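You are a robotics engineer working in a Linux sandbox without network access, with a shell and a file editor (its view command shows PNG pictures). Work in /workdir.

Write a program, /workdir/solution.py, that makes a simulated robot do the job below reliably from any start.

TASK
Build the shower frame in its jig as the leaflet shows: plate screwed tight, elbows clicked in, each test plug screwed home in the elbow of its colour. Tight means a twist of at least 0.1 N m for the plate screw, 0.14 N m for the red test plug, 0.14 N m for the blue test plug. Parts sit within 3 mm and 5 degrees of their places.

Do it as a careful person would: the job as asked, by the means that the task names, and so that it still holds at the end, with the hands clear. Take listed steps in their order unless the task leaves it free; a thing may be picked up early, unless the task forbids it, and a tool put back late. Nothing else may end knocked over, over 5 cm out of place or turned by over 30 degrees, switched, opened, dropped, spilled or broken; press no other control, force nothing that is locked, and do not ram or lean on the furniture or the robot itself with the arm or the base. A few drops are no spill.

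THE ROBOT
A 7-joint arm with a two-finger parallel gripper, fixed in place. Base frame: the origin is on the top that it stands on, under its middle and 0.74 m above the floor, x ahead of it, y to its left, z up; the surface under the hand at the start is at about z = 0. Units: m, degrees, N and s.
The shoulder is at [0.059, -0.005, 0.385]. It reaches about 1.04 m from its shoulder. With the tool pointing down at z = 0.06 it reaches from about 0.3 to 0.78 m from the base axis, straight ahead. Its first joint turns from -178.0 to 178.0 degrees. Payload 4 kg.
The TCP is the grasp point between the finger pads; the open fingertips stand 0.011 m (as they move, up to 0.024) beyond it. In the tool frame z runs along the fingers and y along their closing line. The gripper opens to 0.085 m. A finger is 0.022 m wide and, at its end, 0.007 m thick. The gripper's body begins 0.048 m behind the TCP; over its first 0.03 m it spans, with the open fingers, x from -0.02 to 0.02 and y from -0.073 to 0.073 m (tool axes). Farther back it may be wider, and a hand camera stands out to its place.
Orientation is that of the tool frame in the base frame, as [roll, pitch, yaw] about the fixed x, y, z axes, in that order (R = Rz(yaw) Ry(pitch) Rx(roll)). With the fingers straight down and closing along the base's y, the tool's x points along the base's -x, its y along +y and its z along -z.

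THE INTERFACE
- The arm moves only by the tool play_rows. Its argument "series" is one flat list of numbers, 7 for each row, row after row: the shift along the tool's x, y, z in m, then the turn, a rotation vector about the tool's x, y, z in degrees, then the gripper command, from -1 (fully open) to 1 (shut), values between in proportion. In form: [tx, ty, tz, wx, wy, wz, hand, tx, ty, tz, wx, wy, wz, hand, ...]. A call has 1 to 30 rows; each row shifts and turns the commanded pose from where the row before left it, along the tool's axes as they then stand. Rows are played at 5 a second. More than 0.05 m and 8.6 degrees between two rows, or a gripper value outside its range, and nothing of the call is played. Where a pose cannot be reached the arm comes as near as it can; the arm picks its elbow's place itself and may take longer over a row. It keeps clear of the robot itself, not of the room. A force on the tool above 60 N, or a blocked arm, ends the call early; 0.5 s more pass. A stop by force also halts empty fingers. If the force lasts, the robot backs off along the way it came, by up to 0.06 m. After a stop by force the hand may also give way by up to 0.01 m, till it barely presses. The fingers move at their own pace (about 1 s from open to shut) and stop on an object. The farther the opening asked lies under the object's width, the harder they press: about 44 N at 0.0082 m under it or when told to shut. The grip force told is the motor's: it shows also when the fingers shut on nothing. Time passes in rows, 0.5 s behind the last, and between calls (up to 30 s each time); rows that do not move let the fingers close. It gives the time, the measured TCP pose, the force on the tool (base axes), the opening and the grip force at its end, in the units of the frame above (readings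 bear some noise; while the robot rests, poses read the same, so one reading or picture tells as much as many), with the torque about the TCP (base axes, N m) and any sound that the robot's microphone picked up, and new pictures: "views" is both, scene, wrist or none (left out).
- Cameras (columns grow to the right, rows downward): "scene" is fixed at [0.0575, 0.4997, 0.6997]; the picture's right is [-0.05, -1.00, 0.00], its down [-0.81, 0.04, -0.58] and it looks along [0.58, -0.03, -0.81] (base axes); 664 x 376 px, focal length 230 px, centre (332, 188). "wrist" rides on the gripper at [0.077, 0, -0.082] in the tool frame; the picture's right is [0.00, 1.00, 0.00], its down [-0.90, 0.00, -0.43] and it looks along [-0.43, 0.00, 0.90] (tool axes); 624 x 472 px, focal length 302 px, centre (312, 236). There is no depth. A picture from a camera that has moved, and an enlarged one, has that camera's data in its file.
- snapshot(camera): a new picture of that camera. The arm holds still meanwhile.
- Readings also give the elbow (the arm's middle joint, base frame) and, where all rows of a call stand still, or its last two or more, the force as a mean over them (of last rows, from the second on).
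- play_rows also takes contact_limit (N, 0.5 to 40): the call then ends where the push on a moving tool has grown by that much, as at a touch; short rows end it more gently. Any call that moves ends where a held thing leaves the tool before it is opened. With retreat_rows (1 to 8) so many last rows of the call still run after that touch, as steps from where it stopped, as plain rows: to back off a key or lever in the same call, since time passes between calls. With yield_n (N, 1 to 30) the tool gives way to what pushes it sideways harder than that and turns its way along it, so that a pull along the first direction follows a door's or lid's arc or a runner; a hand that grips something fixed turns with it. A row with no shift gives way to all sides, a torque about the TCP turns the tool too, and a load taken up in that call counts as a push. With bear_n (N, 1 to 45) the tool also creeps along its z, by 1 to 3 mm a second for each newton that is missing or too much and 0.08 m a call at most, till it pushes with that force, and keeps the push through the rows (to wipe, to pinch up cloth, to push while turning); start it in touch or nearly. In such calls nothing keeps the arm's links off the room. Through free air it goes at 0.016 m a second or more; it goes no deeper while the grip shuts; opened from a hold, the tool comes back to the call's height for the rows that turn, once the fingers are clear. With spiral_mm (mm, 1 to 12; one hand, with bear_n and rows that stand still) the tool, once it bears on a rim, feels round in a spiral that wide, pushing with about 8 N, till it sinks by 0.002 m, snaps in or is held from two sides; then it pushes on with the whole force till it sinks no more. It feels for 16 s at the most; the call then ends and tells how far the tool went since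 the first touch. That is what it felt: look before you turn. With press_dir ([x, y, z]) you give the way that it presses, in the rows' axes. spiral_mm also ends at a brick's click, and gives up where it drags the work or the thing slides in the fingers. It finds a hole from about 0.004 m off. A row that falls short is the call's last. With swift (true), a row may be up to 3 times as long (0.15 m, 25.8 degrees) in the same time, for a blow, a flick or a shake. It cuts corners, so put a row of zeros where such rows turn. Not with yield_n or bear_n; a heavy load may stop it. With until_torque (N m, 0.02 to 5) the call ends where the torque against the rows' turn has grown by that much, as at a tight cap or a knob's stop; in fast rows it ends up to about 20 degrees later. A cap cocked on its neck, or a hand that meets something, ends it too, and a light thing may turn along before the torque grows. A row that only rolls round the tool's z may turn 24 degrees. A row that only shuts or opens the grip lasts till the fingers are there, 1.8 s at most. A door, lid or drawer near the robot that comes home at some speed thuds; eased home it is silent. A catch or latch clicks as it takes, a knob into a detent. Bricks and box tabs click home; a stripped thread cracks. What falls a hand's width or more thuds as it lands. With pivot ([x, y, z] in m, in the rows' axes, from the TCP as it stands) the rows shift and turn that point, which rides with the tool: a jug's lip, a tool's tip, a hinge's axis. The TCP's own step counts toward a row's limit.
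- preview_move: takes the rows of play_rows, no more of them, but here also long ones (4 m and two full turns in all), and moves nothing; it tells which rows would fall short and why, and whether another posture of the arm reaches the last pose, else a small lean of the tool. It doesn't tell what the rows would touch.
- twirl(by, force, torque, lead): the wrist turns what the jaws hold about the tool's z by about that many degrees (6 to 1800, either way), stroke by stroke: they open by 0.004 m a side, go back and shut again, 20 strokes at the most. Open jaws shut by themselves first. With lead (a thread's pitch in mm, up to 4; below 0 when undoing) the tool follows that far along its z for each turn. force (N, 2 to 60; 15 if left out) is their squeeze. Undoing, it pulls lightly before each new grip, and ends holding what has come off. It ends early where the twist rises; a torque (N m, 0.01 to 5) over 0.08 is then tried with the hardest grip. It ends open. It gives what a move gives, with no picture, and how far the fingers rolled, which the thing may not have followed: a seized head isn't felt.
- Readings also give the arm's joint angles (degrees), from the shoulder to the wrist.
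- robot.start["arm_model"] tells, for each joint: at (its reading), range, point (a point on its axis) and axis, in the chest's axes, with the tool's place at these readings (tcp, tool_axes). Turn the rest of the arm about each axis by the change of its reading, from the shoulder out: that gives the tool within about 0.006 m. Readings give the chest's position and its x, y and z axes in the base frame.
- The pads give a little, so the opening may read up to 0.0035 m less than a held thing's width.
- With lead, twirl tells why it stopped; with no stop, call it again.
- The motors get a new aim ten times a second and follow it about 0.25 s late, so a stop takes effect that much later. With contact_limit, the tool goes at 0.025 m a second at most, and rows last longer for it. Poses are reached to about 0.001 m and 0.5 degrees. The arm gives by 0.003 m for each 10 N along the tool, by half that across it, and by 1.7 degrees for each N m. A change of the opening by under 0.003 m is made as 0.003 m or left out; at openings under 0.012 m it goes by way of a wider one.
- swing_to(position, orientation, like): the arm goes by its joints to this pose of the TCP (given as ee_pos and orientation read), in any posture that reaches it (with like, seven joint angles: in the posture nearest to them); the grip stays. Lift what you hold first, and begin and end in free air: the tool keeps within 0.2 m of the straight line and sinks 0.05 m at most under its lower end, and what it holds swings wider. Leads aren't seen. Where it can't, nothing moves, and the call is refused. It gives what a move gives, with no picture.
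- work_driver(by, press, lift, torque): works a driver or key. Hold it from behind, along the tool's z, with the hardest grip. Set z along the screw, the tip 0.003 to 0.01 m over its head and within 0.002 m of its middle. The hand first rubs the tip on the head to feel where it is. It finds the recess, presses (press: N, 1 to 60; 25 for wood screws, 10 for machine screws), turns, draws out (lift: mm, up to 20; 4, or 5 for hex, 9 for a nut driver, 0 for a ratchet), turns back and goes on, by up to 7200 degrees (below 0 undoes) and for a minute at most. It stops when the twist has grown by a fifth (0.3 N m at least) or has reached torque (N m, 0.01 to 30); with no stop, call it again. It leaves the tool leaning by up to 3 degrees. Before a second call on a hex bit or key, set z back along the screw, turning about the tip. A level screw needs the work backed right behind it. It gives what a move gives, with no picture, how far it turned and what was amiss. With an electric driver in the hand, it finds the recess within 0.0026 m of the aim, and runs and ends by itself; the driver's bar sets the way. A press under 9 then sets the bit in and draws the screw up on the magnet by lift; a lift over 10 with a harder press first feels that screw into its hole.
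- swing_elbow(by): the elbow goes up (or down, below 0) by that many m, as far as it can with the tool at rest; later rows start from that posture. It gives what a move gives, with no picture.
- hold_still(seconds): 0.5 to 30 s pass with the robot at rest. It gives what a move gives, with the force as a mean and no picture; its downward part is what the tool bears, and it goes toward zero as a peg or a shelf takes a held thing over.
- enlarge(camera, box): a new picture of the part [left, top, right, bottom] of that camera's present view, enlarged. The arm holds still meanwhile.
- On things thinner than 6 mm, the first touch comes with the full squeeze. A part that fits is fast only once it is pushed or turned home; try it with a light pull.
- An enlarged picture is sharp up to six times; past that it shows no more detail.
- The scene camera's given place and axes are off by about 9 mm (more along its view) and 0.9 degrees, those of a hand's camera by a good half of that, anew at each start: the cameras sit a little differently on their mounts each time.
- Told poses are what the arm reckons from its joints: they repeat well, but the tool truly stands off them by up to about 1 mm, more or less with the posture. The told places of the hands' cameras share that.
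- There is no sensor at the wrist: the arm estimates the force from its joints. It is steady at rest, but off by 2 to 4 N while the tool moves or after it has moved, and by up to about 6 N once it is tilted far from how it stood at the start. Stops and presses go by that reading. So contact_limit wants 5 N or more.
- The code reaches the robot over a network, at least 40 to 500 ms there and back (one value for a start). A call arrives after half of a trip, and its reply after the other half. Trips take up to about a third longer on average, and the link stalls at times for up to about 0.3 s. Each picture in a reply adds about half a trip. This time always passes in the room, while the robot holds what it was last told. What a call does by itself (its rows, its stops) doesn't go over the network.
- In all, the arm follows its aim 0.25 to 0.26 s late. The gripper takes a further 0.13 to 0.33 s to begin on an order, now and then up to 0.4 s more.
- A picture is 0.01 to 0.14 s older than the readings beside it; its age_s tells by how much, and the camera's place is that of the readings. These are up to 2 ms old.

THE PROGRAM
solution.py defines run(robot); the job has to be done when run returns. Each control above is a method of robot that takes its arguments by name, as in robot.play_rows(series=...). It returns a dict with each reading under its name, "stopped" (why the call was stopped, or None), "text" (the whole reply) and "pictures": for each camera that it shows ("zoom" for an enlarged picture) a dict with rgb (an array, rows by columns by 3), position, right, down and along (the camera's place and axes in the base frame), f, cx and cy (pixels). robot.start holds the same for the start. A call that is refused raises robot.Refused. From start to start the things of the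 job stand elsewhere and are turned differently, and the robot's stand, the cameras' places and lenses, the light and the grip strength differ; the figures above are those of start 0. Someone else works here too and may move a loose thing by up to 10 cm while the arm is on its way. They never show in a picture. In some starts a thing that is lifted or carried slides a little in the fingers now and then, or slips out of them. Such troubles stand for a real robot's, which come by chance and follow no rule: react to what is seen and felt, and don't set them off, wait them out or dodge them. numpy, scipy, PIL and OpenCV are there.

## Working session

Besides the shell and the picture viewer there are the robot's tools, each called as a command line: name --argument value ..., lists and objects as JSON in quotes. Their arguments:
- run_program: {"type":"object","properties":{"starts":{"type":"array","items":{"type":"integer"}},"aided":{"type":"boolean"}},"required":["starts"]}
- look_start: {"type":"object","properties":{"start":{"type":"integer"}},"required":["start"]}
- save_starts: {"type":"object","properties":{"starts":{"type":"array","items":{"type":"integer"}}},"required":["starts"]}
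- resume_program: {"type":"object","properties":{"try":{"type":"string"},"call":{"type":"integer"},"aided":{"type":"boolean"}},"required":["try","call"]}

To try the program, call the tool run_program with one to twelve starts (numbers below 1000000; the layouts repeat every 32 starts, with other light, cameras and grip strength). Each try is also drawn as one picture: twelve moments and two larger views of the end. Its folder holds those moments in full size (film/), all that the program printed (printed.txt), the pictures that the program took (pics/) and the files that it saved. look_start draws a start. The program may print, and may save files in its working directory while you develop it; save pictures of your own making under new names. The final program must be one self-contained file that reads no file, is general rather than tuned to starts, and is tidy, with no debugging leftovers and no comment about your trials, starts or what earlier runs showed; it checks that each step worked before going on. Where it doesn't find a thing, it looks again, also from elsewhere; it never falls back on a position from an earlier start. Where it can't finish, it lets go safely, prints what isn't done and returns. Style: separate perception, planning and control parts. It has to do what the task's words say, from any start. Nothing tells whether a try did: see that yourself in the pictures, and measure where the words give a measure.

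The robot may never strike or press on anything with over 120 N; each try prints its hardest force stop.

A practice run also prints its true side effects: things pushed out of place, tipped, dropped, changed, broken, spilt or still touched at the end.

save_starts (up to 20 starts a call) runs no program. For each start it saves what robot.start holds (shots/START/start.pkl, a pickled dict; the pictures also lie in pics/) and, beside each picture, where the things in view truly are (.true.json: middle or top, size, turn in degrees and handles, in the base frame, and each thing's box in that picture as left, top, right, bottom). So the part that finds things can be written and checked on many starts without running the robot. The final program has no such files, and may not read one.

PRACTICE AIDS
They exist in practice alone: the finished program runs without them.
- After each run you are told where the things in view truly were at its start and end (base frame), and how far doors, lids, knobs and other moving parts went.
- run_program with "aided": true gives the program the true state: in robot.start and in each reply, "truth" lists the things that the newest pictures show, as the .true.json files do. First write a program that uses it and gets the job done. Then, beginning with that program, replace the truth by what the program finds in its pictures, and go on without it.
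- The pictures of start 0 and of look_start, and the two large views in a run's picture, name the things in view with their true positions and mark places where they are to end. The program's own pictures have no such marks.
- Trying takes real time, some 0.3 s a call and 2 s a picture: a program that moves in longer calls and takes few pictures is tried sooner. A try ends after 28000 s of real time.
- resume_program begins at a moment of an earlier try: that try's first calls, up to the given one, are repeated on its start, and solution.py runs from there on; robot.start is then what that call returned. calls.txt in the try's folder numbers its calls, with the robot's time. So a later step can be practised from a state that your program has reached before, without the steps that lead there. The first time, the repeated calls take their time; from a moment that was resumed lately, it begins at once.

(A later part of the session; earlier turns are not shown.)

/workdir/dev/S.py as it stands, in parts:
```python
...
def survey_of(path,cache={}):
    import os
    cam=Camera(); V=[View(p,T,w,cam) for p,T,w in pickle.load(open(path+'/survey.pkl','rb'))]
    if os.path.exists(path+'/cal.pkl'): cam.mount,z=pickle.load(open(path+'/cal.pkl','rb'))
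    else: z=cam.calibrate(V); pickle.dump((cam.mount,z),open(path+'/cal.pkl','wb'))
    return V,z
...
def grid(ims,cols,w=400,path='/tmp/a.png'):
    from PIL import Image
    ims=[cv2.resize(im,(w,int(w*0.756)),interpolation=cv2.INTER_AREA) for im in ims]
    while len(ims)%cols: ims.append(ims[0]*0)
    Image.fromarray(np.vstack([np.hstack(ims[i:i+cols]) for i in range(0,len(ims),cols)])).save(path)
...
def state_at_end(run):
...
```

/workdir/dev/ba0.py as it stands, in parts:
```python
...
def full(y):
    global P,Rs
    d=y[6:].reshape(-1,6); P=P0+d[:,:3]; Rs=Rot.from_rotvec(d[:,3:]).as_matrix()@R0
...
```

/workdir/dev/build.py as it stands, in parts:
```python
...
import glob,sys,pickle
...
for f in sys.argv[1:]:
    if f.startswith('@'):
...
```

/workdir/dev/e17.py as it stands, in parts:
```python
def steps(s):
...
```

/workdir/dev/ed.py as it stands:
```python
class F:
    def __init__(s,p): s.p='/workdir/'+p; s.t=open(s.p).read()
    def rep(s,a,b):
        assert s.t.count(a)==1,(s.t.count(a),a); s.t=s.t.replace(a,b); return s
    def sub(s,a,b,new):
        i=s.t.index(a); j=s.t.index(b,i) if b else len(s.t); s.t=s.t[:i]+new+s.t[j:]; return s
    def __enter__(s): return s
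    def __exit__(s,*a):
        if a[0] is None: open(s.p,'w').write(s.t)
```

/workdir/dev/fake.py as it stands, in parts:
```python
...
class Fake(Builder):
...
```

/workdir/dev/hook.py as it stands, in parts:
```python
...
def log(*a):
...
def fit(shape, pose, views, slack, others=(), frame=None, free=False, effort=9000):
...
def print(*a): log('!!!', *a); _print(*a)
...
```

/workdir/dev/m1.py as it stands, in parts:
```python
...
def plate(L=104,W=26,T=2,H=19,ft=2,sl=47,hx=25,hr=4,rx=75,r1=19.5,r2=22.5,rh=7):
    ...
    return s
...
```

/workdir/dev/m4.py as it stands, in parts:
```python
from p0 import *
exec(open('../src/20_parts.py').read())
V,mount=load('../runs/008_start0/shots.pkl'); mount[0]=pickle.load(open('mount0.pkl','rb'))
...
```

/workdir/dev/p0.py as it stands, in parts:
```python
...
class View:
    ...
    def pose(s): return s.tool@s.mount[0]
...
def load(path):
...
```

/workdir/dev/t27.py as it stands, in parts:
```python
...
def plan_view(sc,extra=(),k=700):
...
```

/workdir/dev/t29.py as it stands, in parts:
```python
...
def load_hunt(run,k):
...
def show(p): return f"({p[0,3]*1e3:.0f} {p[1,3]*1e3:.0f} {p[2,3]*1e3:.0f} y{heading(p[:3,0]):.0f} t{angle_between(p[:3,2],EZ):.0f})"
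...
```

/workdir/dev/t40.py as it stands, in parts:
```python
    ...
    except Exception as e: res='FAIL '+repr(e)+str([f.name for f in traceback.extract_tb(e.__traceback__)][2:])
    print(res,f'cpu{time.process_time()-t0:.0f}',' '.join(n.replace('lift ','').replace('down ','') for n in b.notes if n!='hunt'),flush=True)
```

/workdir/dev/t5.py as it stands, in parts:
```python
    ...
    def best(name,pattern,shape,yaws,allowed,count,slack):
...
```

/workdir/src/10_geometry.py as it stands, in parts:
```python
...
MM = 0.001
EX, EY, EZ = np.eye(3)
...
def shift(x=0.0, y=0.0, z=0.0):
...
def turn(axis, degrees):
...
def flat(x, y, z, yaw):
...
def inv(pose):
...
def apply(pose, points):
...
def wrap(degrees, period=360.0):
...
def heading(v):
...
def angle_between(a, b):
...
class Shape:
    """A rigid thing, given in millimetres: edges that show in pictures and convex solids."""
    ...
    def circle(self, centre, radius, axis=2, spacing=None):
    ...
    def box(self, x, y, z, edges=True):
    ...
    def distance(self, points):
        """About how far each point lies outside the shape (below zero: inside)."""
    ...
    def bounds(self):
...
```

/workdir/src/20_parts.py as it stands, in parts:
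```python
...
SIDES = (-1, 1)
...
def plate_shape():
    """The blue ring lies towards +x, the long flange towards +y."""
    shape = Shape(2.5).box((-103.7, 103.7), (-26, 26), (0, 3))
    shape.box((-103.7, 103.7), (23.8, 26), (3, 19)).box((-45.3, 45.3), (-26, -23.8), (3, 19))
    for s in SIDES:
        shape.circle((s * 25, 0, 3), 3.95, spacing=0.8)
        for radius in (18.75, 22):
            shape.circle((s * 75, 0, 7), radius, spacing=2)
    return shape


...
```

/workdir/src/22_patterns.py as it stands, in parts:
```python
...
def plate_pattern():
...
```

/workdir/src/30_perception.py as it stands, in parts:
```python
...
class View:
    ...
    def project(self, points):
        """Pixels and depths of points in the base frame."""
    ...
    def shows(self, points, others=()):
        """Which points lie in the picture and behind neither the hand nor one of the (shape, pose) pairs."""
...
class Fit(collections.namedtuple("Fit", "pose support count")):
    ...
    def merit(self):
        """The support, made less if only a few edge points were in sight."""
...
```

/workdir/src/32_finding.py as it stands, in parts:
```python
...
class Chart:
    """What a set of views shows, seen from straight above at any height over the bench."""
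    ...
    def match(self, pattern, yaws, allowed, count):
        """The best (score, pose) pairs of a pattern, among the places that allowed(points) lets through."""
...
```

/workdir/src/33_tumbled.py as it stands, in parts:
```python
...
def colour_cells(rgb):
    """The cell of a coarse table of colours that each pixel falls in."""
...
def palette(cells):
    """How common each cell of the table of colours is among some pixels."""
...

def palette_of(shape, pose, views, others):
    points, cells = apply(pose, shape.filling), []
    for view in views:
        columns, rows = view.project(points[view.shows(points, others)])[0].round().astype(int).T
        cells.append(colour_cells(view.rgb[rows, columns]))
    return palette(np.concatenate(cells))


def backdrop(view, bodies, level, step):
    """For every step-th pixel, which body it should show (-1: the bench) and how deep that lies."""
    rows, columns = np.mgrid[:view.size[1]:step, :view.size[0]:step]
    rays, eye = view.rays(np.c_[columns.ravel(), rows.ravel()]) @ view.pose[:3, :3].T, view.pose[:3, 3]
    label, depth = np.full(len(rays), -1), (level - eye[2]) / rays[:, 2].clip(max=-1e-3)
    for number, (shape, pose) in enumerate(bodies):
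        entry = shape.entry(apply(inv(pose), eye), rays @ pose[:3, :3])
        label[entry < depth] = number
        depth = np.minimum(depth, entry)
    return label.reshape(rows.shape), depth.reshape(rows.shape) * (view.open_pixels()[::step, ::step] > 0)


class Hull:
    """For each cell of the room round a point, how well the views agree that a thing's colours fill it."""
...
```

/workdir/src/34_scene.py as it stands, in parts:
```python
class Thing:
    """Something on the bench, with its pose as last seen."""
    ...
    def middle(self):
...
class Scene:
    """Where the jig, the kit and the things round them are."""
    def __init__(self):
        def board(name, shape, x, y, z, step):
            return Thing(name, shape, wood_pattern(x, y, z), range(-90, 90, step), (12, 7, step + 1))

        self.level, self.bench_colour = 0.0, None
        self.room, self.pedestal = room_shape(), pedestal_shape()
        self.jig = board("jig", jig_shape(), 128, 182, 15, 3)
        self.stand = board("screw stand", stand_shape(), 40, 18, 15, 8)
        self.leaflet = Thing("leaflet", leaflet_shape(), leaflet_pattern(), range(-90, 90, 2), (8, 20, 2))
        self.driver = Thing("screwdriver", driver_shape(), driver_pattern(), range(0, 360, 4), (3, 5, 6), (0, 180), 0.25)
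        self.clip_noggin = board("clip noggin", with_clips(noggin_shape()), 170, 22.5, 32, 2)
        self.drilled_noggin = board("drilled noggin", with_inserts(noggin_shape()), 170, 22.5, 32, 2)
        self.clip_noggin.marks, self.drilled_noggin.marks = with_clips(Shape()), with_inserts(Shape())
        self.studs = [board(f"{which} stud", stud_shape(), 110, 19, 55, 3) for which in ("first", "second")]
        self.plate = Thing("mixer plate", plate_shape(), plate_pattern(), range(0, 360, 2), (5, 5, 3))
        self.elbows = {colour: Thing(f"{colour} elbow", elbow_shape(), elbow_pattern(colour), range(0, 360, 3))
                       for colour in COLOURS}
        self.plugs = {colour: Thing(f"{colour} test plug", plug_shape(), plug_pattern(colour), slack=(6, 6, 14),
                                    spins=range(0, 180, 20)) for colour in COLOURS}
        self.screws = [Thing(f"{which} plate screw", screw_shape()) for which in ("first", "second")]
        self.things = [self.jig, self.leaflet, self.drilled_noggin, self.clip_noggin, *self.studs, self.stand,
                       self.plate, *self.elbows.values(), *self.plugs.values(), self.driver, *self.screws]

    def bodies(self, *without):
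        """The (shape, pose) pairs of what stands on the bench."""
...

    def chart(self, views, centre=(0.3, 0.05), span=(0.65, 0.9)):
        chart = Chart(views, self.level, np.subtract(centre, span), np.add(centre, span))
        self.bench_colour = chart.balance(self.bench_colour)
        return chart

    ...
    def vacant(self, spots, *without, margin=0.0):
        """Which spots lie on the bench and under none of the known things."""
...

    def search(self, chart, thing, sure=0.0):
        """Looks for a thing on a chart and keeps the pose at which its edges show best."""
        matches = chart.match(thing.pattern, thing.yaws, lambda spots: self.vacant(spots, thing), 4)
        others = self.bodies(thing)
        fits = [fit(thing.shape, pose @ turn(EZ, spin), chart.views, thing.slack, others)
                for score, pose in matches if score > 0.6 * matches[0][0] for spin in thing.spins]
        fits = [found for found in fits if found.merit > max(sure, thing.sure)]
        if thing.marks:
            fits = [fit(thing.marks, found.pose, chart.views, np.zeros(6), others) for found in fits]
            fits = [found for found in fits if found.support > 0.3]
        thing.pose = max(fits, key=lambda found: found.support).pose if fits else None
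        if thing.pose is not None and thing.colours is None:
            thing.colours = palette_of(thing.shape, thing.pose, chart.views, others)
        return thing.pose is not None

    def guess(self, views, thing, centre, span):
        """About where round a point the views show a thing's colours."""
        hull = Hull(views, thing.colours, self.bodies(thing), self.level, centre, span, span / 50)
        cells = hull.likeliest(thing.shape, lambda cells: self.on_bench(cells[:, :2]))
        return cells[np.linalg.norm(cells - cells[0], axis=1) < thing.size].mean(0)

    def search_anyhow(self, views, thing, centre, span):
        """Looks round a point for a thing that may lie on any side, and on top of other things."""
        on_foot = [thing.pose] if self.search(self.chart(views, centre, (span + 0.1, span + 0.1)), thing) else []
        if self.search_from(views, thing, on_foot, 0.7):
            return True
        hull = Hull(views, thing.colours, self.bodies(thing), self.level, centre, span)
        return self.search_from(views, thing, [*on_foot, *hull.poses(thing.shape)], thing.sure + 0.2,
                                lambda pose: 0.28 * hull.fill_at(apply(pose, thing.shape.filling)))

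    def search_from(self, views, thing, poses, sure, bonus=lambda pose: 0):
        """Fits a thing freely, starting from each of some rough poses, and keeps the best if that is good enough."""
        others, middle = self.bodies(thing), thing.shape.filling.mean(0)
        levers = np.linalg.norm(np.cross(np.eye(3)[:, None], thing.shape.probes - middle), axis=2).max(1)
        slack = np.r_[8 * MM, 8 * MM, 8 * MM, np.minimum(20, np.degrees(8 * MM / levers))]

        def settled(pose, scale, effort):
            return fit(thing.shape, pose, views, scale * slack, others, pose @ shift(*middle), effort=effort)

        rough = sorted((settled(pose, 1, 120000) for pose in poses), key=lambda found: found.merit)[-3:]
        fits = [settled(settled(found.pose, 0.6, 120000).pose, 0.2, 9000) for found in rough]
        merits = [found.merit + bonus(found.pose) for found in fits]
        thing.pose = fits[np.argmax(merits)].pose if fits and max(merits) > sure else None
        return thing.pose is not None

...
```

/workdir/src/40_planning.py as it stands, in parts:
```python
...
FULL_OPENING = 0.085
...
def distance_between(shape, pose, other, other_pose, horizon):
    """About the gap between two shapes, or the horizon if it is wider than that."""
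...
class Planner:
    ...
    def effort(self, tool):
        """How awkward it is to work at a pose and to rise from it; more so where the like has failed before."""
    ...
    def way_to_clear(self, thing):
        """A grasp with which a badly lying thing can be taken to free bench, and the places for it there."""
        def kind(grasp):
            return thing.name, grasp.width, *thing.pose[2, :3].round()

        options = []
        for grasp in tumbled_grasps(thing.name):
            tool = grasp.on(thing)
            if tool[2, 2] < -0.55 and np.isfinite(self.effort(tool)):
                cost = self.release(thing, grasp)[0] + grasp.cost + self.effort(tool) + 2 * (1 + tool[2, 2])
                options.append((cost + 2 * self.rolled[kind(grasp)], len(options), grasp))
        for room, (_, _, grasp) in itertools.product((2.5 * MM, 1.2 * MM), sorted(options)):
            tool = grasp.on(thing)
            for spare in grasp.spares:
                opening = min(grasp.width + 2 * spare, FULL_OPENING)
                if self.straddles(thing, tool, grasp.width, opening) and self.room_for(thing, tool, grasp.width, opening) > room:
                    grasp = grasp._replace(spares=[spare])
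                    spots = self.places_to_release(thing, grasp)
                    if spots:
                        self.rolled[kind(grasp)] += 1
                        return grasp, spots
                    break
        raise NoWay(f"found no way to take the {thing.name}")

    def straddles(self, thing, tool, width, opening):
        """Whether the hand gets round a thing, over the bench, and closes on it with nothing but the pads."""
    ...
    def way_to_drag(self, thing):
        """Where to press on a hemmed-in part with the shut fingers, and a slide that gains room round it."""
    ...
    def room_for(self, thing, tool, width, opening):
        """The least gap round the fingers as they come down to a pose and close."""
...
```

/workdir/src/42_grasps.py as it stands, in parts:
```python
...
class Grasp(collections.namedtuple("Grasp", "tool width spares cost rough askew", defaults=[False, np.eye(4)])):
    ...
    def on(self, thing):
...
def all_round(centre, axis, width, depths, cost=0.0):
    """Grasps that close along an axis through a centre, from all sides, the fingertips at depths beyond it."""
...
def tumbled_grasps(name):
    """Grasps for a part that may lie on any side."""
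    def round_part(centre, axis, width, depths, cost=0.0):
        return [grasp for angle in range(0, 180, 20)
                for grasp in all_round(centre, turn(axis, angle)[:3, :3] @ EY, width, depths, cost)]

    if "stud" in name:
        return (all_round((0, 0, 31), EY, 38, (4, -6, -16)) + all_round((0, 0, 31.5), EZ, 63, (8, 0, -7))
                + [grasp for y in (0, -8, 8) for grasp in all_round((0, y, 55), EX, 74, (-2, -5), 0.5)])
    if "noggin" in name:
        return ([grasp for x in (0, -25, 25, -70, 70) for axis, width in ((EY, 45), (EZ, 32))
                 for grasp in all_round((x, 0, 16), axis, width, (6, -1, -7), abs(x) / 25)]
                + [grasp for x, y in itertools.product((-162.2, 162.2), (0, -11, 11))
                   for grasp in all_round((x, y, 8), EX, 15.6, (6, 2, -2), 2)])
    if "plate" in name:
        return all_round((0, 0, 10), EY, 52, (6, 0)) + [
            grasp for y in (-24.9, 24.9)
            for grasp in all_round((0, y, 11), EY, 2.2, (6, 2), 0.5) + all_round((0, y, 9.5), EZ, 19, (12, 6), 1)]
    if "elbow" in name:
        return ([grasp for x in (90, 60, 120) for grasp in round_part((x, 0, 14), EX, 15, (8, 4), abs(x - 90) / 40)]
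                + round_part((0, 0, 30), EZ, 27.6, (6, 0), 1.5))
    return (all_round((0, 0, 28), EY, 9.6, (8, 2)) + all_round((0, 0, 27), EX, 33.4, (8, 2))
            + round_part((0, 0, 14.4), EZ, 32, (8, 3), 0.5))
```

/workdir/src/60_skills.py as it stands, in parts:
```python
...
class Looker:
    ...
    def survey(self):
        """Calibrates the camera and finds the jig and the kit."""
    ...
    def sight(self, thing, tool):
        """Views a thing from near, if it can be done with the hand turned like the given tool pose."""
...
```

View /tmp/a.png

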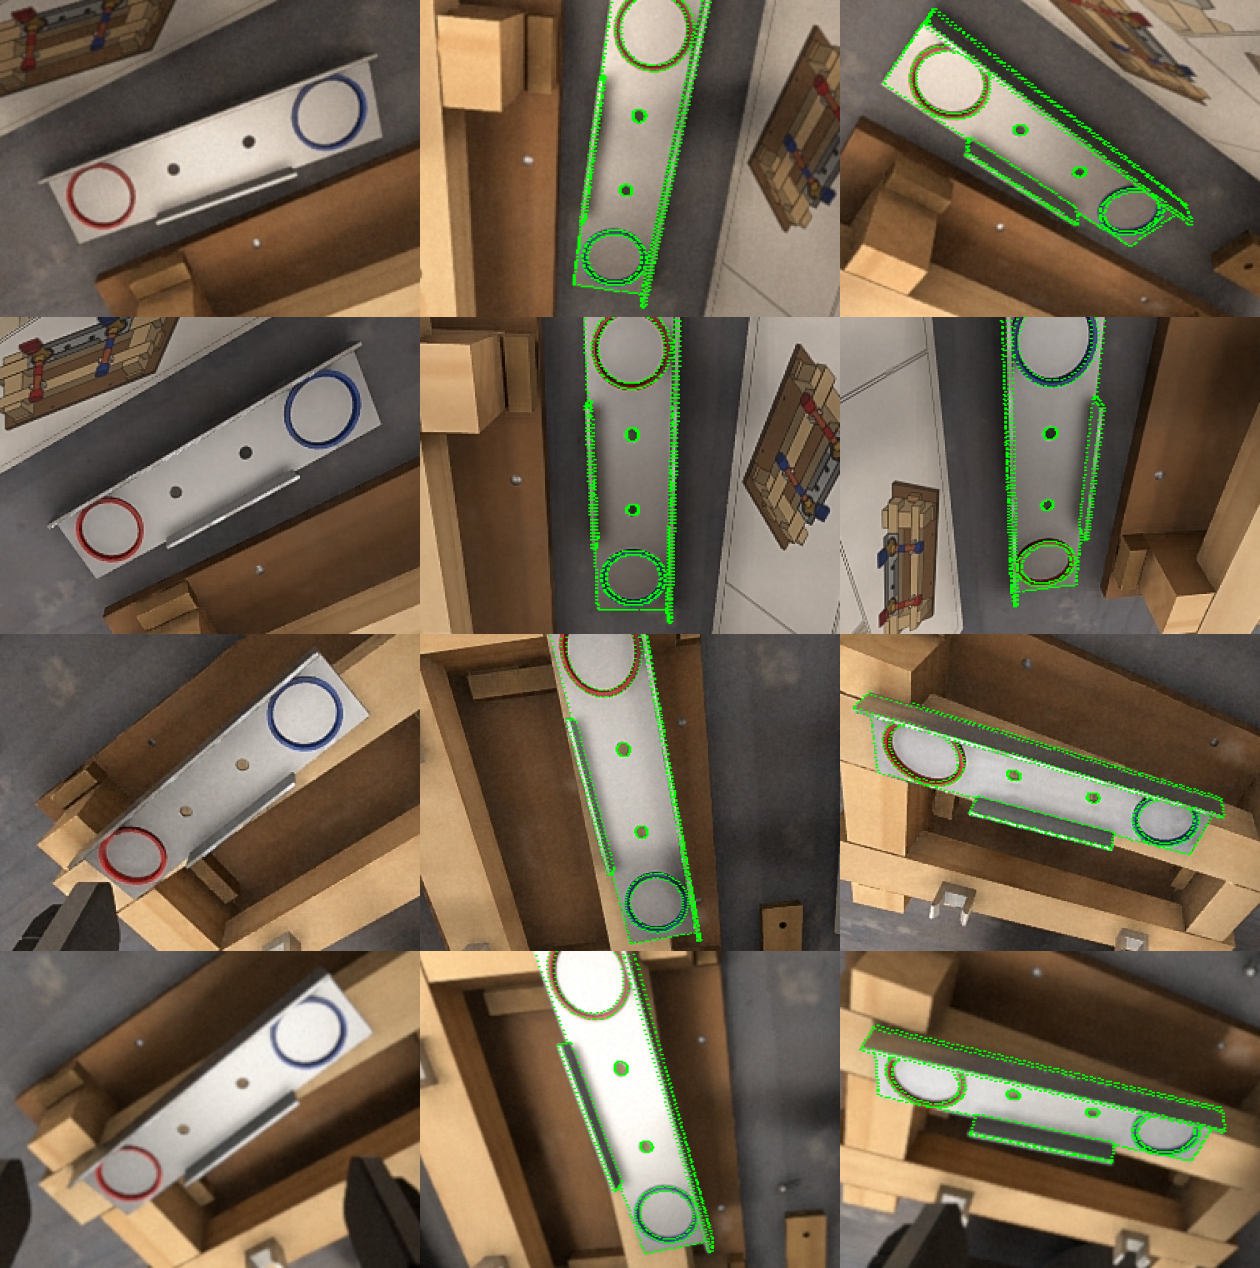

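```bash
cd /workdir/dev; cat > _e.py <<'E'
from ed import F
with F('src/20_parts.py') as f:
    f.rep('''    shape.box((-103.7, 103.7), (23.8, 26), (3, 19)).box((-45.3, 45.3), (-26, -23.8), (3, 19))
    for s in SIDES:
''','''    return shape.box((-103.7, 103.7), (23.8, 26), (3, 19)).box((-45.3, 45.3), (-26, -23.8), (3, 19))


def with_rings(shape):
    for s in SIDES:
''')
with F('src/34_scene.py') as f:
    f.rep('''Thing("mixer plate", plate_shape(), plate_pattern(), range(0, 360, 2), (5, 5, 3))
''','''Thing("mixer plate", with_rings(plate_shape()), plate_pattern(), range(0, 360, 2), (5, 5, 3))
        self.plate.marks = with_rings(Shape())
''')
E
python _e.py; cat > t42.py <<'E'
from t29 import *
import re
for f in sorted(glob.glob('/workdir/runs/04[5-8]*/hunt*.pkl')):
    run=f.split('/')[3]; k=int(f[-6:-4]); kind,th,args,V,sc,tr=load_hunt(run,k)
    if not th.marks or kind=='guess': continue
    T=[t for t in tr if t['name']==th.name]
    if not T or T[0]['tilt']>3: print(run,k,th.name,T and (T[0]['centre'],T[0]['tilt'])); continue
    T=T[0]; c=np.array(T['centre']); p=flat(c[0],c[1],c[2]-th.shape.bounds[1][2]/2,T['yaw']); oth=sc.bodies(th)
    f=fit(th.shape,p,V,(3*MM,3*MM,2*MM,0,0,2),oth); out=[]
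    for q in (f.pose,f.pose@shift(z=th.shape.bounds[1][2])@turn(EY,180),f.pose@turn(EZ,180),f.pose@shift(0.012)):
        m=fit(th.marks,q,V,np.zeros(6),oth+[(th.shape,q)]); out.append(f'{m.support:.2f}/{m.count}')
    print(run,k,th.name,f'm{f.merit:.2f}',out)
E
OMP_NUM_THREADS=1 python t42.py
```

```text
045_start147 6 drilled noggin ([0.434, 0.165, 0.042], 23)
045_start150 6 drilled noggin ([0.533, 0.544, 0.016], 180)
045_start154 4 clip noggin m0.71 ['0.60/875', '0.00/0', '0.60/875', '0.21/881']
045_start155 10 drilled noggin ([0.31, 0.538, 0.016], 180)
046_start157 10 drilled noggin ([0.283, 0.624, 0.029], 114)
046_start157 16 drilled noggin ([0.298, 0.662, 0.016], 180)
046_start162 12 clip noggin m0.59 ['0.53/818', '0.05/12', '0.53/818', '0.16/856']
046_start163 4 mixer plate ([0.282, 0.154, 0.043], 131)
046_start163 6 mixer plate ([0.282, 0.154, 0.043], 131)
046_start163 8 mixer plate ([0.282, 0.154, 0.043], 131)
046_start163 10 mixer plate ([0.282, 0.154, 0.043], 131)
046_start163 12 mixer plate ([0.282, 0.154, 0.043], 131)
046_start164 6 clip noggin m0.66 ['0.53/841', '0.00/0', '0.53/841', '0.23/841']
048_start157 2 mixer plate m0.62 ['0.62/1534', '0.00/0', '0.61/1562', '0.11/1534']
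048_start158 6 clip noggin m0.66 ['0.62/1173', '0.00/0', '0.62/1173', '0.19/1180']
048_start158 8 mixer plate m0.60 ['0.68/1538', '0.00/0', '0.68/1580', '0.11/1538']
048_start158 10 mixer plate m0.60 ['0.67/1264', '0.00/0', '0.67/1234', '0.11/1264']
048_start158 12 mixer plate m0.60 ['0.70/1238', '0.00/0', '0.69/1264', '0.12/1238']
048_start158 14 mixer plate m0.60 ['0.66/1540', '0.00/0', '0.65/1572', '0.12/1540']
048_start158 16 mixer plate m0.61 ['0.71/1240', '0.00/0', '0.71/1264', '0.12/1240']
048_start158 18 mixer plate m0.60 ['0.62/1222', '0.00/0', '0.62/1264', '0.12/1222']
048_start158 20 mixer plate m0.60 ['0.64/1396', '0.00/0', '0.63/1448', '0.13/1440']
048_start158 22 mixer plate m0.63 ['0.69/1558', '0.00/0', '0.70/1534', '0.13/1558']
048_start158 24 mixer plate ([0.555, 0.164, 0.01], 180)
048_start158 26 mixer plate m0.62 ['0.66/1546', '0.00/0', '0.66/1546', '0.12/1546']
048_start158 28 mixer plate m0.60 ['0.62/1542', '0.00/0', '0.62/1542', '0.12/1542']
048_start158 30 mixer plate m0.62 ['0.70/1542', '0.00/0', '0.69/1546', '0.12/1542']
048_start158 32 mixer plate m0.58 ['0.66/1208', '0.00/0', '0.65/1258', '0.11/1198']
048_start158 34 mixer plate ([0.536, 0.213, 0.094], 115)
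048_start158 36 mixer plate ([0.609, 0.383, 0.104], 90)
048_start158 38 mixer plate ([0.609, 0.383, 0.104], 90)
048_start158 40 mixer plate ([0.609, 0.383, 0.104], 90)
048_start158 42 mixer plate ([0.609, 0.383, 0.104], 90)
048_start159 8 mixer plate m0.59 ['0.63/1536', '0.00/0', '0.62/1572', '0.11/1536']
048_start159 10 mixer plate ([0.434, 0.411, 0.039], 153)
048_start159 12 mixer plate ([0.434, 0.411, 0.039], 153)
048_start159 14 mixer plate ([0.434, 0.411, 0.039], 153)
048_start159 16 mixer plate ([0.434, 0.411, 0.039], 153)
048_start159 18 mixer plate ([0.434, 0.411, 0.039], 153)
048_start159 20 mixer plate m0.67 ['0.72/632', '0.00/0', '0.72/632', '0.10/632']
048_start159 22 mixer plate m0.56 ['0.59/1574', '0.00/0', '0.60/1514', '0.11/1574']
048_start159 24 mixer plate m0.60 ['0.48/63', '0.00/10', '0.54/21', '0.20/79']
048_start159 26 mixer plate m0.60 ['0.59/1538', '0.00/0', '0.59/1540', '0.11/1538']
048_start159 28 mixer plate m0.64 ['0.60/1536', '0.00/0', '0.60/1556', '0.12/1536']
048_start159 30 mixer plate m0.60 ['0.52/142', '0.05/11', '0.53/96', '0.16/129']
048_start159 32 mixer plate m0.66 ['0.66/938', '0.00/0', '0.66/948', '0.12/938']
048_start159 34 mixer plate m0.57 ['0.53/152', '0.18/10', '0.55/107', '0.14/158']
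048_start161 8 clip noggin m0.65 ['0.62/1157', '0.00/0', '0.62/1157', '0.18/1161']
048_start161 10 clip noggin m0.76 ['0.64/877', '0.02/24', '0.64/877', '0.19/906']
048_start161 12 clip noggin m0.73 ['0.62/854', '0.00/0', '0.62/854', '0.17/872']
048_start163 4 mixer plate m0.66 ['0.60/1465', '0.00/0', '0.59/1506', '0.14/1511']
048_start163 6 mixer plate m0.68 ['0.68/912', '0.00/0', '0.68/948', '0.14/912']
048_start163 8 mixer plate m0.67 ['0.61/1515', '0.00/0', '0.61/1558', '0.14/1522']
048_start163 10 mixer plate m0.56 ['0.49/138', '0.00/12', '0.45/84', '0.28/127']
048_start163 12 mixer plate m0.67 ['0.64/876', '0.00/0', '0.63/921', '0.12/902']
048_start163 14 mixer plate m0.69 ['0.69/910', '0.00/0', '0.68/948', '0.13/910']
048_start163 16 mixer plate m0.66 ['0.62/1521', '0.00/0', '0.61/1561', '0.14/1524']
048_start163 18 mixer plate m0.45 ['0.58/143', '0.13/10', '0.59/97', '0.19/143']
048_start163 20 mixer plate m0.69 ['0.64/891', '0.00/0', '0.64/903', '0.14/928']
048_start163 22 mixer plate m0.48 ['0.55/146', '0.06/10', '0.54/100', '0.14/146']
048_start163 24 mixer plate m0.68 ['0.64/892', '0.00/0', '0.64/904', '0.14/928']
048_start163 26 mixer plate m0.69 ['0.69/914', '0.00/0', '0.68/948', '0.14/914']
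048_start164 6 clip noggin m0.69 ['0.56/1467', '0.00/0', '0.56/1467', '0.22/1448']
048_start164 8 clip noggin ([0.273, 0.225, 0.085], 21)
048_start165 6 mixer plate m0.54 ['0.54/1470', '0.00/0', '0.52/1580', '0.10/1470']
048_start165 8 mixer plate m0.24 ['0.17/147', '0.18/9', '0.07/105', '0.08/147']
048_start165 10 mixer plate m0.64 ['0.70/909', '0.00/0', '0.69/919', '0.10/938']
048_start165 12 mixer plate m0.23 ['0.19/139', '0.19/10', '0.05/95', '0.07/135']
048_start165 14 mixer plate m0.65 ['0.68/905', '0.00/0', '0.68/914', '0.10/938']
048_start165 16 mixer plate m0.45 ['0.47/159', '0.21/11', '0.39/109', '0.19/159']
048_start165 18 mixer plate m0.63 ['0.63/818', '0.00/0', '0.62/871', '0.09/842']
048_start165 20 mixer plate m0.30 ['0.20/149', '0.21/9', '0.12/107', '0.10/149']
048_start165 22 mixer plate m0.64 ['0.72/908', '0.00/0', '0.71/918', '0.10/938']
048_start165 24 mixer plate m0.46 ['0.43/157', '0.00/11', '0.40/104', '0.20/157']
048_start165 26 mixer plate m0.65 ['0.70/843', '0.00/0', '0.68/889', '0.09/868']
048_start165 28 mixer plate m0.42 ['0.46/155', '0.00/11', '0.44/102', '0.19/155']
048_start166 2 mixer plate ([0.451, 0.316, 0.017], 17)
048_start166 4 mixer plate ([0.451, 0.316, 0.017], 17)
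048_start166 6 mixer plate ([0.451, 0.317, 0.017], 18)
048_start166 8 mixer plate ([0.453, 0.315, 0.017], 19)
```

```bash
cd /workdir/dev; grep -n -A22 'def shows' ../src/30_perception.py; cat > _e.py <<'E'
from ed import F
with F('src/33_tumbled.py') as f:
    f.sub('def palette_of(','def backdrop(','''def colours_at(points, views, others):
    """The pixels on which some points fall, in all views that show them."""
    pixels = []
    for view in views:
        columns, rows = view.project(points[view.shows(points, others)])[0].round().astype(int).T
        pixels.append(view.rgb[rows, columns])
    return np.vstack(pixels)


def rings_swapped(pose, views, others):
    """Whether the views show the red ring where a plate at some pose would have its blue one."""
    rings = [colours_at(apply(pose, Shape().circle((s * 75, 0, 7), 20.4).points), views, others) for s in SIDES]
    red, blue = (np.sum(ring[:, 0] - ring[:, 2].astype(float)) / max(len(ring), 1) for ring in rings)
    return red < blue


''')
with F('src/34_scene.py') as f:
    f.rep('''    def chart(self, views, centre=(0.3, 0.05), span=(0.65, 0.9)):
        chart = Chart(views, self.level, ''','''    def chart(self, views, centre=(0.3, 0.05), span=(0.65, 0.9), height=0.0):
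        chart = Chart(views, self.level + height, ''')
    f.sub('    def search(self','    def guess(','''    def merit(self, thing, found, views):
        """How well a fit shows. A part's marks count for or against it, where they would be in sight."""
        if not thing.marks:
            return found.merit
        bodies = [*self.bodies(thing), (thing.shape, found.pose)]
        marks = fit(thing.marks, found.pose, views, np.zeros(6), bodies)
        support = 0 if thing is self.plate and rings_swapped(found.pose, views, bodies) else marks.support
        return found.merit + 0.6 * (support - 0.33) * min(1, marks.count / 170)

    def search(self, chart, thing, sure=0.0):
        """Looks for a thing on a chart and keeps the pose at which its edges show best."""
        matches = chart.match(thing.pattern, thing.yaws, lambda spots: self.vacant(spots, thing), 4)
        others = self.bodies(thing)
        fits = [fit(thing.shape, pose @ turn(EZ, spin), chart.views, thing.slack, others)
                for score, pose in matches if score > 0.6 * matches[0][0] for spin in thing.spins]
        fits = [found for found in fits if found.merit > thing.sure and self.merit(thing, found, chart.views) > sure]
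        if thing.marks:
            fits = [fit(thing.marks, found.pose, chart.views, np.zeros(6), others) for found in fits]
            fits = [found for found in fits if found.support > 0.3]
        thing.pose = max(fits, key=lambda found: found.support).pose if fits else None
        if thing.pose is not None and thing.colours is None:
            thing.colours = palette(colour_cells(colours_at(apply(thing.pose, thing.shape.filling), chart.views, others)))
        return thing.pose is not None

''')
    f.sub('''        on_foot = [thing.pose] if self.search(self.chart''','''        hull = Hull(''','''        on_foot = [thing.pose] if self.search(self.chart(views, centre, span + np.full(2, 0.1)), thing) else []
        for height in (15 * MM, 78 * MM):
            chart = self.chart(views, centre, span + np.full(2, 0.1), height)
            on_foot += [pose for _, pose in chart.match(thing.pattern, thing.yaws, self.on_bench, 1)]
        if self.search_from(views, thing, on_foot, 0.7):
            return True
''')
    f.rep('''        merits = [found.merit + bonus(found.pose) for found in fits]
''','''        merits = [self.merit(thing, found, views) + bonus(found.pose) for found in fits]
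''')
    f.rep('''        rough = sorted((settled(pose, 1, 120000) for pose in poses), key=lambda found: found.merit)[-3:]
''','''        def is_apart(pose):
            return all(np.mean(shape.distance(apply(inv(place) @ pose, thing.shape.filling)) < 0) < 0.3 for shape, place in others)

        rough = [settled(pose, 1, 120000) for pose in poses if is_apart(pose)]
        rough = sorted(rough, key=lambda found: self.merit(thing, found, views))[-3:]
''')
E
python _e.py; cat > t43.py <<'E'
from t29 import *
import os
seen={}
files=[f for f in sorted(glob.glob('/workdir/runs/04[5-9]*/hunt*.pkl')+glob.glob('/workdir/runs/05*/hunt*.pkl'))]
part,of=int(sys.argv[1]),int(sys.argv[2]); n=0
for f in files:
    run=f.split('/')[3]; k=int(f[-6:-4]); d=pickle.load(open(f,'rb'))
    if d[0]=='guess' or not any(w in d[1] for w in sys.argv[3:]): continue
    T=[t for t in d[-1] if t['name'].replace(' tail','')==d[1] or 'stud' in t['name'] and 'stud' in d[1]]
    if not T: continue
    T=min(T,key=lambda t:np.hypot(*(np.array(t['centre'][:2])-d[2][0]))); key=(run,d[1],tuple(np.round(T['centre'],2)))
    if np.hypot(*(np.array(T['centre'][:2])-d[2][0]))>0.15 or key in seen: continue
    seen[key]=1; n+=1
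    if n%of!=part: continue
    kind,th,args,V,sc,tr=load_hunt(run,k); t0=time.process_time(); th.pose=None
    ok=sc.search_anyhow(V,th,*args); e=ok and np.linalg.norm(th.middle-T['centre'])*1e3; et=ok and abs(angle_between(th.pose[:3,2],EZ)-T['tilt'])
    good=ok and e<9 and et<8 and ('plate' not in th.name or abs(wrap(heading(th.pose[:3,0])-T['yaw']))<10 or T['tilt']>60)
    print('ok ' if good else 'BAD' if ok else 'no ',run[-3:],k,th.name,T['centre'],f"y{T['yaw']:.0f} t{T['tilt']}",'' if good or not ok else show(th.pose)+f' e{e:.0f}',f'cpu{time.process_time()-t0:.0f}',flush=True)
E
(OMP_NUM_THREADS=1 timeout 560 python t43.py 0 2 plate noggin > /tmp/o1 2>&1 &  OMP_NUM_THREADS=1 timeout 560 python t43.py 1 2 plate noggin > /tmp/o2 2>&1; wait); cat /tmp/o1 /tmp/o2 | sort | cut -c1-150
```

```text
87:    def shows(self, points, others=()):
88-        """Which points lie in the picture and behind neither the hand nor one of the (shape, pose) pairs."""
89-        pixels, depth = self.project(points)
90-        seen = (depth > 0.02) & np.all((pixels > 3) & (pixels < self.size - 4), axis=1)
91-        eye = self.pose[:3, 3]
92-        for shape, pose, grow in [(self.hand, self.tool, 1 * MM)] + [(*other, -0.25 * MM) for other in others]:
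93-            seen[seen] = ~shape.hides(apply(inv(pose), eye), apply(inv(pose), points[seen]), grow)
94-        return seen
95-
96-    def open_pixels(self, others=()):
97-        """A mask of the pixels that the hand and the (shape, pose) pairs leave free."""
98-        mask = np.full(self.rgb.shape[:2], 255, np.uint8)
99-        for shape, pose, rim in [(self.hand, self.tool, 12)] + [(*other, 4) for other in others]:
100-            for corners in shape.corners:
101-                pixels, depth = self.project(apply(pose, corners))
102-                if shape is self.hand or depth.min() > 0.02:
103-                    hull = cv2.convexHull(pixels.clip(-5000, 5000).round().astype(np.int32))
104-                    cv2.polylines(cv2.fillConvexPoly(mask, hull, 0), [hull], True, 0, rim)
105-        return mask
106-
107-    def box_round(self, points):
108-        """The part of the picture to enlarge so as to see these points in detail."""
109-        pixels = self.project(points)[0]
BAD 157 10 drilled noggin [0.283, 0.624, 0.029] y-20 t114 (292 651 33 y160 t179) e31 cpu8
BAD 158 34 mixer plate [0.536, 0.213, 0.094] y-49 t115 (509 287 22 y-75 t176) e114 cpu8
no  159 10 mixer plate [0.434, 0.411, 0.039] y-116 t153  cpu9
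ok  147 6 drilled noggin [0.434, 0.165, 0.042] y53 t23  cpu3
ok  150 6 drilled noggin [0.533, 0.544, 0.016] y49 t180  cpu10
ok  154 4 clip noggin [0.311, -0.027, 0.107] y-38 t0  cpu2
ok  155 10 drilled noggin [0.31, 0.538, 0.016] y10 t180  cpu11
ok  157 16 drilled noggin [0.298, 0.662, 0.016] y168 t180  cpu9
ok  157 2 mixer plate [0.352, 0.138, 0.088] y-84 t0  cpu3
ok  158 18 mixer plate [0.629, 0.108, 0.01] y160 t0  cpu4
ok  158 24 mixer plate [0.555, 0.164, 0.01] y151 t180  cpu8
ok  158 26 mixer plate [0.572, 0.184, 0.01] y20 t0  cpu5
ok  158 30 mixer plate [0.572, 0.188, 0.01] y20 t0  cpu5
ok  158 6 clip noggin [0.467, 0.206, 0.029] y-48 t0  cpu10
ok  158 8 mixer plate [0.501, -0.09, 0.01] y-139 t0  cpu4
ok  159 20 mixer plate [0.444, 0.424, 0.01] y-71 t0  cpu1
ok  159 22 mixer plate [0.447, 0.489, 0.01] y-71 t0  cpu4
ok  159 28 mixer plate [0.36, 0.167, 0.088] y-95 t0  cpu3
ok  159 8 mixer plate [0.476, 0.236, 0.01] y-88 t0  cpu5
ok  161 10 clip noggin [0.267, 0.178, 0.107] y58 t0  cpu3
ok  161 12 clip noggin [0.274, 0.154, 0.107] y70 t0  cpu10
ok  161 8 clip noggin [0.323, 0.381, 0.029] y1 t0  cpu5
ok  162 12 clip noggin [0.25, 0.252, 0.029] y-136 t0  cpu4
ok  163 4 mixer plate [0.368, 0.196, 0.088] y-86 t0  cpu4
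ok  164 6 clip noggin [0.236, 0.183, 0.091] y90 t0  cpu10
ok  164 6 clip noggin [0.272, 0.407, 0.029] y-9 t0  cpu5
ok  164 8 clip noggin [0.273, 0.225, 0.085] y24 t21  cpu14
ok  165 6 mixer plate [0.361, 0.201, 0.088] y-83 t0  cpu12
ok  166 2 mixer plate [0.451, 0.316, 0.017] y-90 t17  cpu4
```

```bash
cd /workdir/dev; cat > _e.py <<'E'
from ed import F
with F('src/42_grasps.py') as f:
    f.rep('''            + round_part((0, 0, 14.4), EZ, 32, (8, 3), 0.5))''','''            + round_part((0, 0, 14.4), EZ, 32, (8, 3), 0.5) + all_round((0, 0, 18.5), EZ, 37, (8, 2), 1))''')
E
python _e.py; cat > t36.py <<'E'
from t27 import *
from t29 import show
ims=[]
for a in sys.argv[1:]:
    run,name=a.split(':'); st,sc,pl=state_at_end(run); t=[t for t in sc.things if name in t.name][0]; print(run,t.name,show(t.pose),[(o.name,round(distance_between(t.shape,t.pose,o.shape,o.pose,0.05)*1e3)) for o in sc.things if o is not t and o.pose is not None and distance_between(t.shape,t.pose,o.shape,o.pose,0.05)<0.04])
    n=[0]*4; rooms=[]
    for g in tumbled_grasps(t.name):
        tool=g.on(t)
        if tool[2,2]<-0.55:
            n[0]+=1
            if np.isfinite(pl.effort(tool)):
                n[1]+=1; op=min(g.width+2*g.spares[-1],FULL_OPENING)
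                if pl.straddles(t,tool,g.width,op): n[2]+=1; rooms.append(pl.room_for(t,tool,g.width,op))
    print('   ',n,np.sort(rooms)[-5:]*1e3)
    try: print('    drag',pl.way_to_drag(t)[1][:3,3])
    except NoWay: print('    no drag')
    im=plan_view(sc,[(t.shape,t.pose,(255,0,0))],1600); c=int((0.95-t.middle[1])*1600),int((0.9-t.middle[0])*1600); im=np.pad(im,((200,200),(220,220),(0,0)),constant_values=255)
    ims.append(im[c[1]+200-160:c[1]+200+160,c[0]+220-212:c[0]+220+212])
grid(ims,3,424)
E
python t36.py '048_start157:red test' '048_start161:blue test' '048_start166:red test' '046_start164:red test'; grep -h '^ found' ../runs/048_start161/log.txt | tail -1;  grep -h '^  truth' ../runs/048_start161/log.txt | tail -1 | grep -o 'blue test plug[^;]*'; grep -h '^  truth' ../runs/048_start157/log.txt | tail -1 | grep -o 'red test plug[^;]*'
```

```text
048_start157 red test plug (317 214 82 y174 t86) [('jig', 32), ('drilled noggin', 1), ('clip noggin', 38), ('first stud', -1), ('mixer plate', 4), ('red elbow', 12)]
    [208, 151, 99, 0] [-1.   -1.   -0.97  0.4   0.4 ]
    no drag
048_start161 blue test plug (522 110 16 y167 t91) [('leaflet', 3), ('screw stand', 30)]
    [220, 190, 77, 0] [2.74 3.95 3.95 4.4  6.01]
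    no drag
048_start166 red test plug (360 281 102 y165 t116) [('drilled noggin', 2), ('mixer plate', -1), ('red elbow', 23), ('blue elbow', 31)]
    [220, 156, 107, 0] [-2.58 -2.58 -2.58 -2.58 -2.58]
    no drag
046_start164 red test plug (356 174 100 y-171 t97) [('drilled noggin', 3), ('mixer plate', 0), ('blue elbow', 25)]
    [196, 122, 98, 0] [-0.14  1.01  1.53  1.69  2.32]
    no drag
 found (522.4 110.6 16.1 y167.96 t91.0) middle [526.51 128.6   15.79]
blue test plug [0.527, 0.129, 0.016] -11.0 t94
red test plug [0.319, 0.233, 0.083] 174.0 t90
```

View /tmp/a.png

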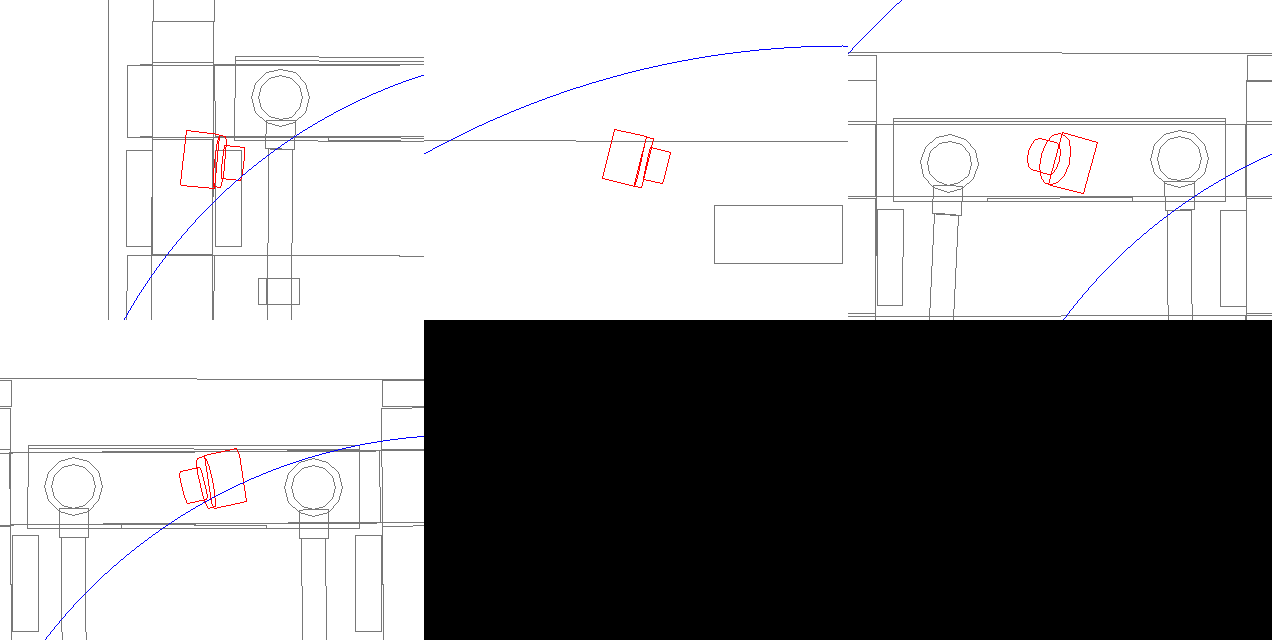

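```bash
cd /workdir/dev; cat > _e.py <<'E'
from ed import F
with F('src/42_grasps.py') as f:
    f.sub('''    return (all_round((0, 0, 28), EY, 9.6''',None,'''    return (all_round((0, 0, 28), EY, 9.6, (8, 2, -4)) + all_round((0, 0, 27), EX, 33.4, (8, 2))
            + round_part((0, 0, 14.4), EZ, 32, (8, 3), 0.5) + round_part((0, 0, -1), EZ, 20.6, (6, 2), 1.5)
            + all_round((0, 0, 18.5), EZ, 37, (8, 2, -2), 1))
''')
E
python _e.py; python t36.py '048_start157:red test' '048_start166:red test'; for r in 048_start157 048_start161 048_start166 046_start164; do :; done; cat > t37.py <<'E'
from t18 import *
for a in sys.argv[1:]:
    run,i=a.split(':'); st,sc,pl=state_at_end(run); b=Fake(sc,pl,st); b.arm.swings=0; S.fit=nofit; t0=time.process_time()
    try: b.steps()[int(i)][1](); res='ok'
    except Exception as e: res='FAIL '+repr(e)+str([f.name for f in traceback.extract_tb(e.__traceback__)][2:])
    print(run,res,f'cpu{time.process_time()-t0:.0f}',' '.join(n.replace('lift ','').replace('down ','') for n in b.notes if n!='hunt'),flush=True)
E
python t37.py 048_start157:15 048_start161:17 048_start166:15 046_start164:15
```

```text
048_start157 red test plug (317 214 82 y174 t86) [('jig', 32), ('drilled noggin', 1), ('clip noggin', 38), ('first stud', -1), ('mixer plate', 4), ('red elbow', 12)]
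    [368, 269, 149, 0] [-0.97  0.4   0.4   0.81  0.81]
    no drag
048_start166 red test plug (360 281 102 y165 t116) [('drilled noggin', 2), ('mixer plate', -1), ('red elbow', 23), ('blue elbow', 31)]
    [394, 286, 208, 0] [2.36 2.36 3.95 4.48 4.48]
    no drag
048_start157 FAIL NoWay('found no way to take the red test plug')['fetch', 'drag', 'way_to_drag'] cpu10 
048_start161 ok cpu7 c1.8 e0.0 t54 >66 c1.4 e0.6
048_start166 ok cpu13 c1.8 e0.0 t61 >66 c0.0 e0.7 t0 >0 c0.0 e0.5
046_start164 ok cpu13 c1.0 e0.0 t90 >91 c0.5 e0.1 t0 >0 c0.0 e0.0
```

```bash
cd /workdir; sed -i 's/itertools.product((2.5 \* MM, 1.2 \* MM), sorted(options))/itertools.product((2.5 * MM, 1.2 * MM, 0.7 * MM), sorted(options))/' src/40_planning.py; cat > dev/SL <<'E'
#!/bin/bash
# SL run : what came before each natural slip
for d in /workdir/runs/$1*; do python3 - $d <<'P'
import sys,re
L=open(sys.argv[1]+'/log.txt').read().split('\n')
for i,l in enumerate(L):
    if 'has left the fingers' in l and not any('DROP' in m for m in L[i-4:i]):
        calls=[m for m in L[max(0,i-40):i] if m.startswith('  #') and ' w' in m][-6:]
        print(sys.argv[1][-3:],l[4:].split(': ')[-1][4:-21],'|',' | '.join(re.sub(r'  #(\d+) (\w)\S+ (\d+) .*? t[\d.]+ \[(.*?)\] \[(.*?)\].* w(\S+) .*',lambda m:f"{m[2]}{m[3]} z{float(m[4].split(',')[2]):.0f} w{m[6]}",c) for c in calls), calls[-1][calls[-1].find(' ez')+7:][:60])
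P
done
E
chmod +x dev/SL; dev/SL 048
```

```text
157 blue elbow | p4 z70 w31.3 | p12 z31 w31.3 | p1 z32 w14.8 | p5 z43 w14.8 | p7 z189 w14.8 | s0 z163 w0.0  heard: thud stopped: the held thing left the tool; the comm
158 mixer plate | p6 z51 w68.4 | p4 z51 w68.4 | p8 z22 w68.4 | p1 z22 w51.9 | p5 z34 w51.9 | p7 z164 w15.1  stopped in row 6: the held thing left the tool; the command
158 mixer plate | p6 z52 w67.9 | p4 z50 w67.9 | p8 z22 w67.9 | p1 z23 w51.9 | p5 z34 w51.9 | p7 z171 w0.0  stopped in row 6: the held thing left the tool; the command
161 second stud | p5 z97 w58.2 | p4 z96 w58.2 | p9 z61 w58.2 | p1 z62 w38.1 | p5 z73 w38.1 | p5 z147 w0.0  stopped in row 5: the held thing left the tool; the command
161 clip noggin | p5 z96 w54.4 | p4 z96 w54.4 | p16 z31 w54.4 | p1 z32 w46.4 | p5 z42 w45.1 | p6 z125 w26.9  stopped in row 5: the held thing left the tool; the command
161 clip noggin | p5 z96 w54.4 | p4 z96 w54.4 | p13 z41 w54.4 | p1 z42 w46.4 | p5 z53 w46.4 | p6 z150 w35.8  stopped in row 5: the held thing left the tool; the command
161 clip noggin | p4 z167 w65.3 | p14 z108 w65.3 | p1 z108 w44.8 | p5 z120 w44.8 | p3 z136 w44.8 | s0 z136 w16.0  stopped: the held thing left the tool; the commanded pose i
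164 first stud | p5 z97 w58.5 | p4 z96 w58.5 | p9 z62 w58.5 | p1 z62 w37.8 | p5 z74 w37.8 | p5 z147 w3.5  stopped in row 5: the held thing left the tool; the command
164 clip noggin | p5 z90 w65.1 | p4 z90 w65.1 | p14 z30 w65.1 | p1 z30 w44.9 | p5 z42 w44.9 | p7 z146 w8.2  stopped in row 5: the held thing left the tool; the command
166 drilled noggin | p5 z62 w65.1 | p4 z62 w65.1 | p9 z29 w65.1 | p1 z29 w44.9 | p5 z41 w44.9 | p6 z135 w34.5  heard: thud stopped in row 6: the held thing left the tool;
166 mixer plate | p6 z69 w18.4 | p4 z71 w18.4 | p11 z28 w18.4 | p1 z28 w2.3 | p5 z40 w2.3 | p6 z116 w0.0  stopped in row 5: the held thing left the tool; the command
166 mixer plate | p6 z71 w68.1 | p4 z72 w68.1 | p11 z31 w68.1 | p1 z31 w52.0 | p5 z43 w52.0 | p6 z132 w31.3  stopped in row 6: the held thing left the tool; the command
166 red elbow | p1 z35 w26.9 | p5 z46 w26.9 | p5 z131 w26.9 | s0 z237 w26.9 | s0 z279 w26.9 | s0 z348 w0.0  heard: thud stopped: the held thing left the tool; the comm
166 red elbow | p6 z70 w23.2 | p4 z70 w23.2 | p12 z31 w23.2 | p1 z31 w14.7 | p5 z43 w14.7 | p9 z133 w0.0  stopped in row 5: the held thing left the tool; the command
```

```bash
cd /workdir/dev; cat > t44.py <<'E'
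from S import *
for d in sorted(glob.glob('/workdir/runs/04[5-8]*/survey.pkl'))[int(sys.argv[1])::2]:
    d=d[:-11]; V,z=survey_of(d); sc=Scene(); sc.level=z; ch=sc.chart(V); sc.search(ch,sc.jig); ok=sc.search(ch,sc.plate)
    f=ok and fit(sc.plate.shape,sc.plate.pose,V,np.zeros(6),sc.bodies(sc.plate))
    print(d[-3:],ok and (round(f.merit,2),round(fit(sc.plate.marks,f.pose,V,np.zeros(6),sc.bodies(sc.plate)).support,2),round(sc.merit(sc.plate,f,V),2)),end='; ',flush=True)
E
(OMP_NUM_THREADS=1 timeout 560 python t44.py 0 > /tmp/o1 2>&1 &  OMP_NUM_THREADS=1 timeout 560 python t44.py 1 > /tmp/o2 2>&1; wait); cat /tmp/o1 /tmp/o2 | sed 's/np.float64//g'
```

```text
165 (0.51, 0.55, 0.64); 158 (0.6, 0.67, 0.8); 161 (0.57, 0.66, 0.77); 164 (0.6, 0.67, 0.81); 166 (0.61, 0.65, 0.8); 157 (0.61, 0.69, 0.83); 159 (0.6, 0.66, 0.8); 163 (0.61, 0.7, 0.83); 165 (0.5, 0.53, 0.62); 
```

```bash
cd /workdir; python dev/build.py dev/hook.py; rm -f runs/048*/fit*.pkl runs/047*/fit*.pkl
```

```text
(no output)
```

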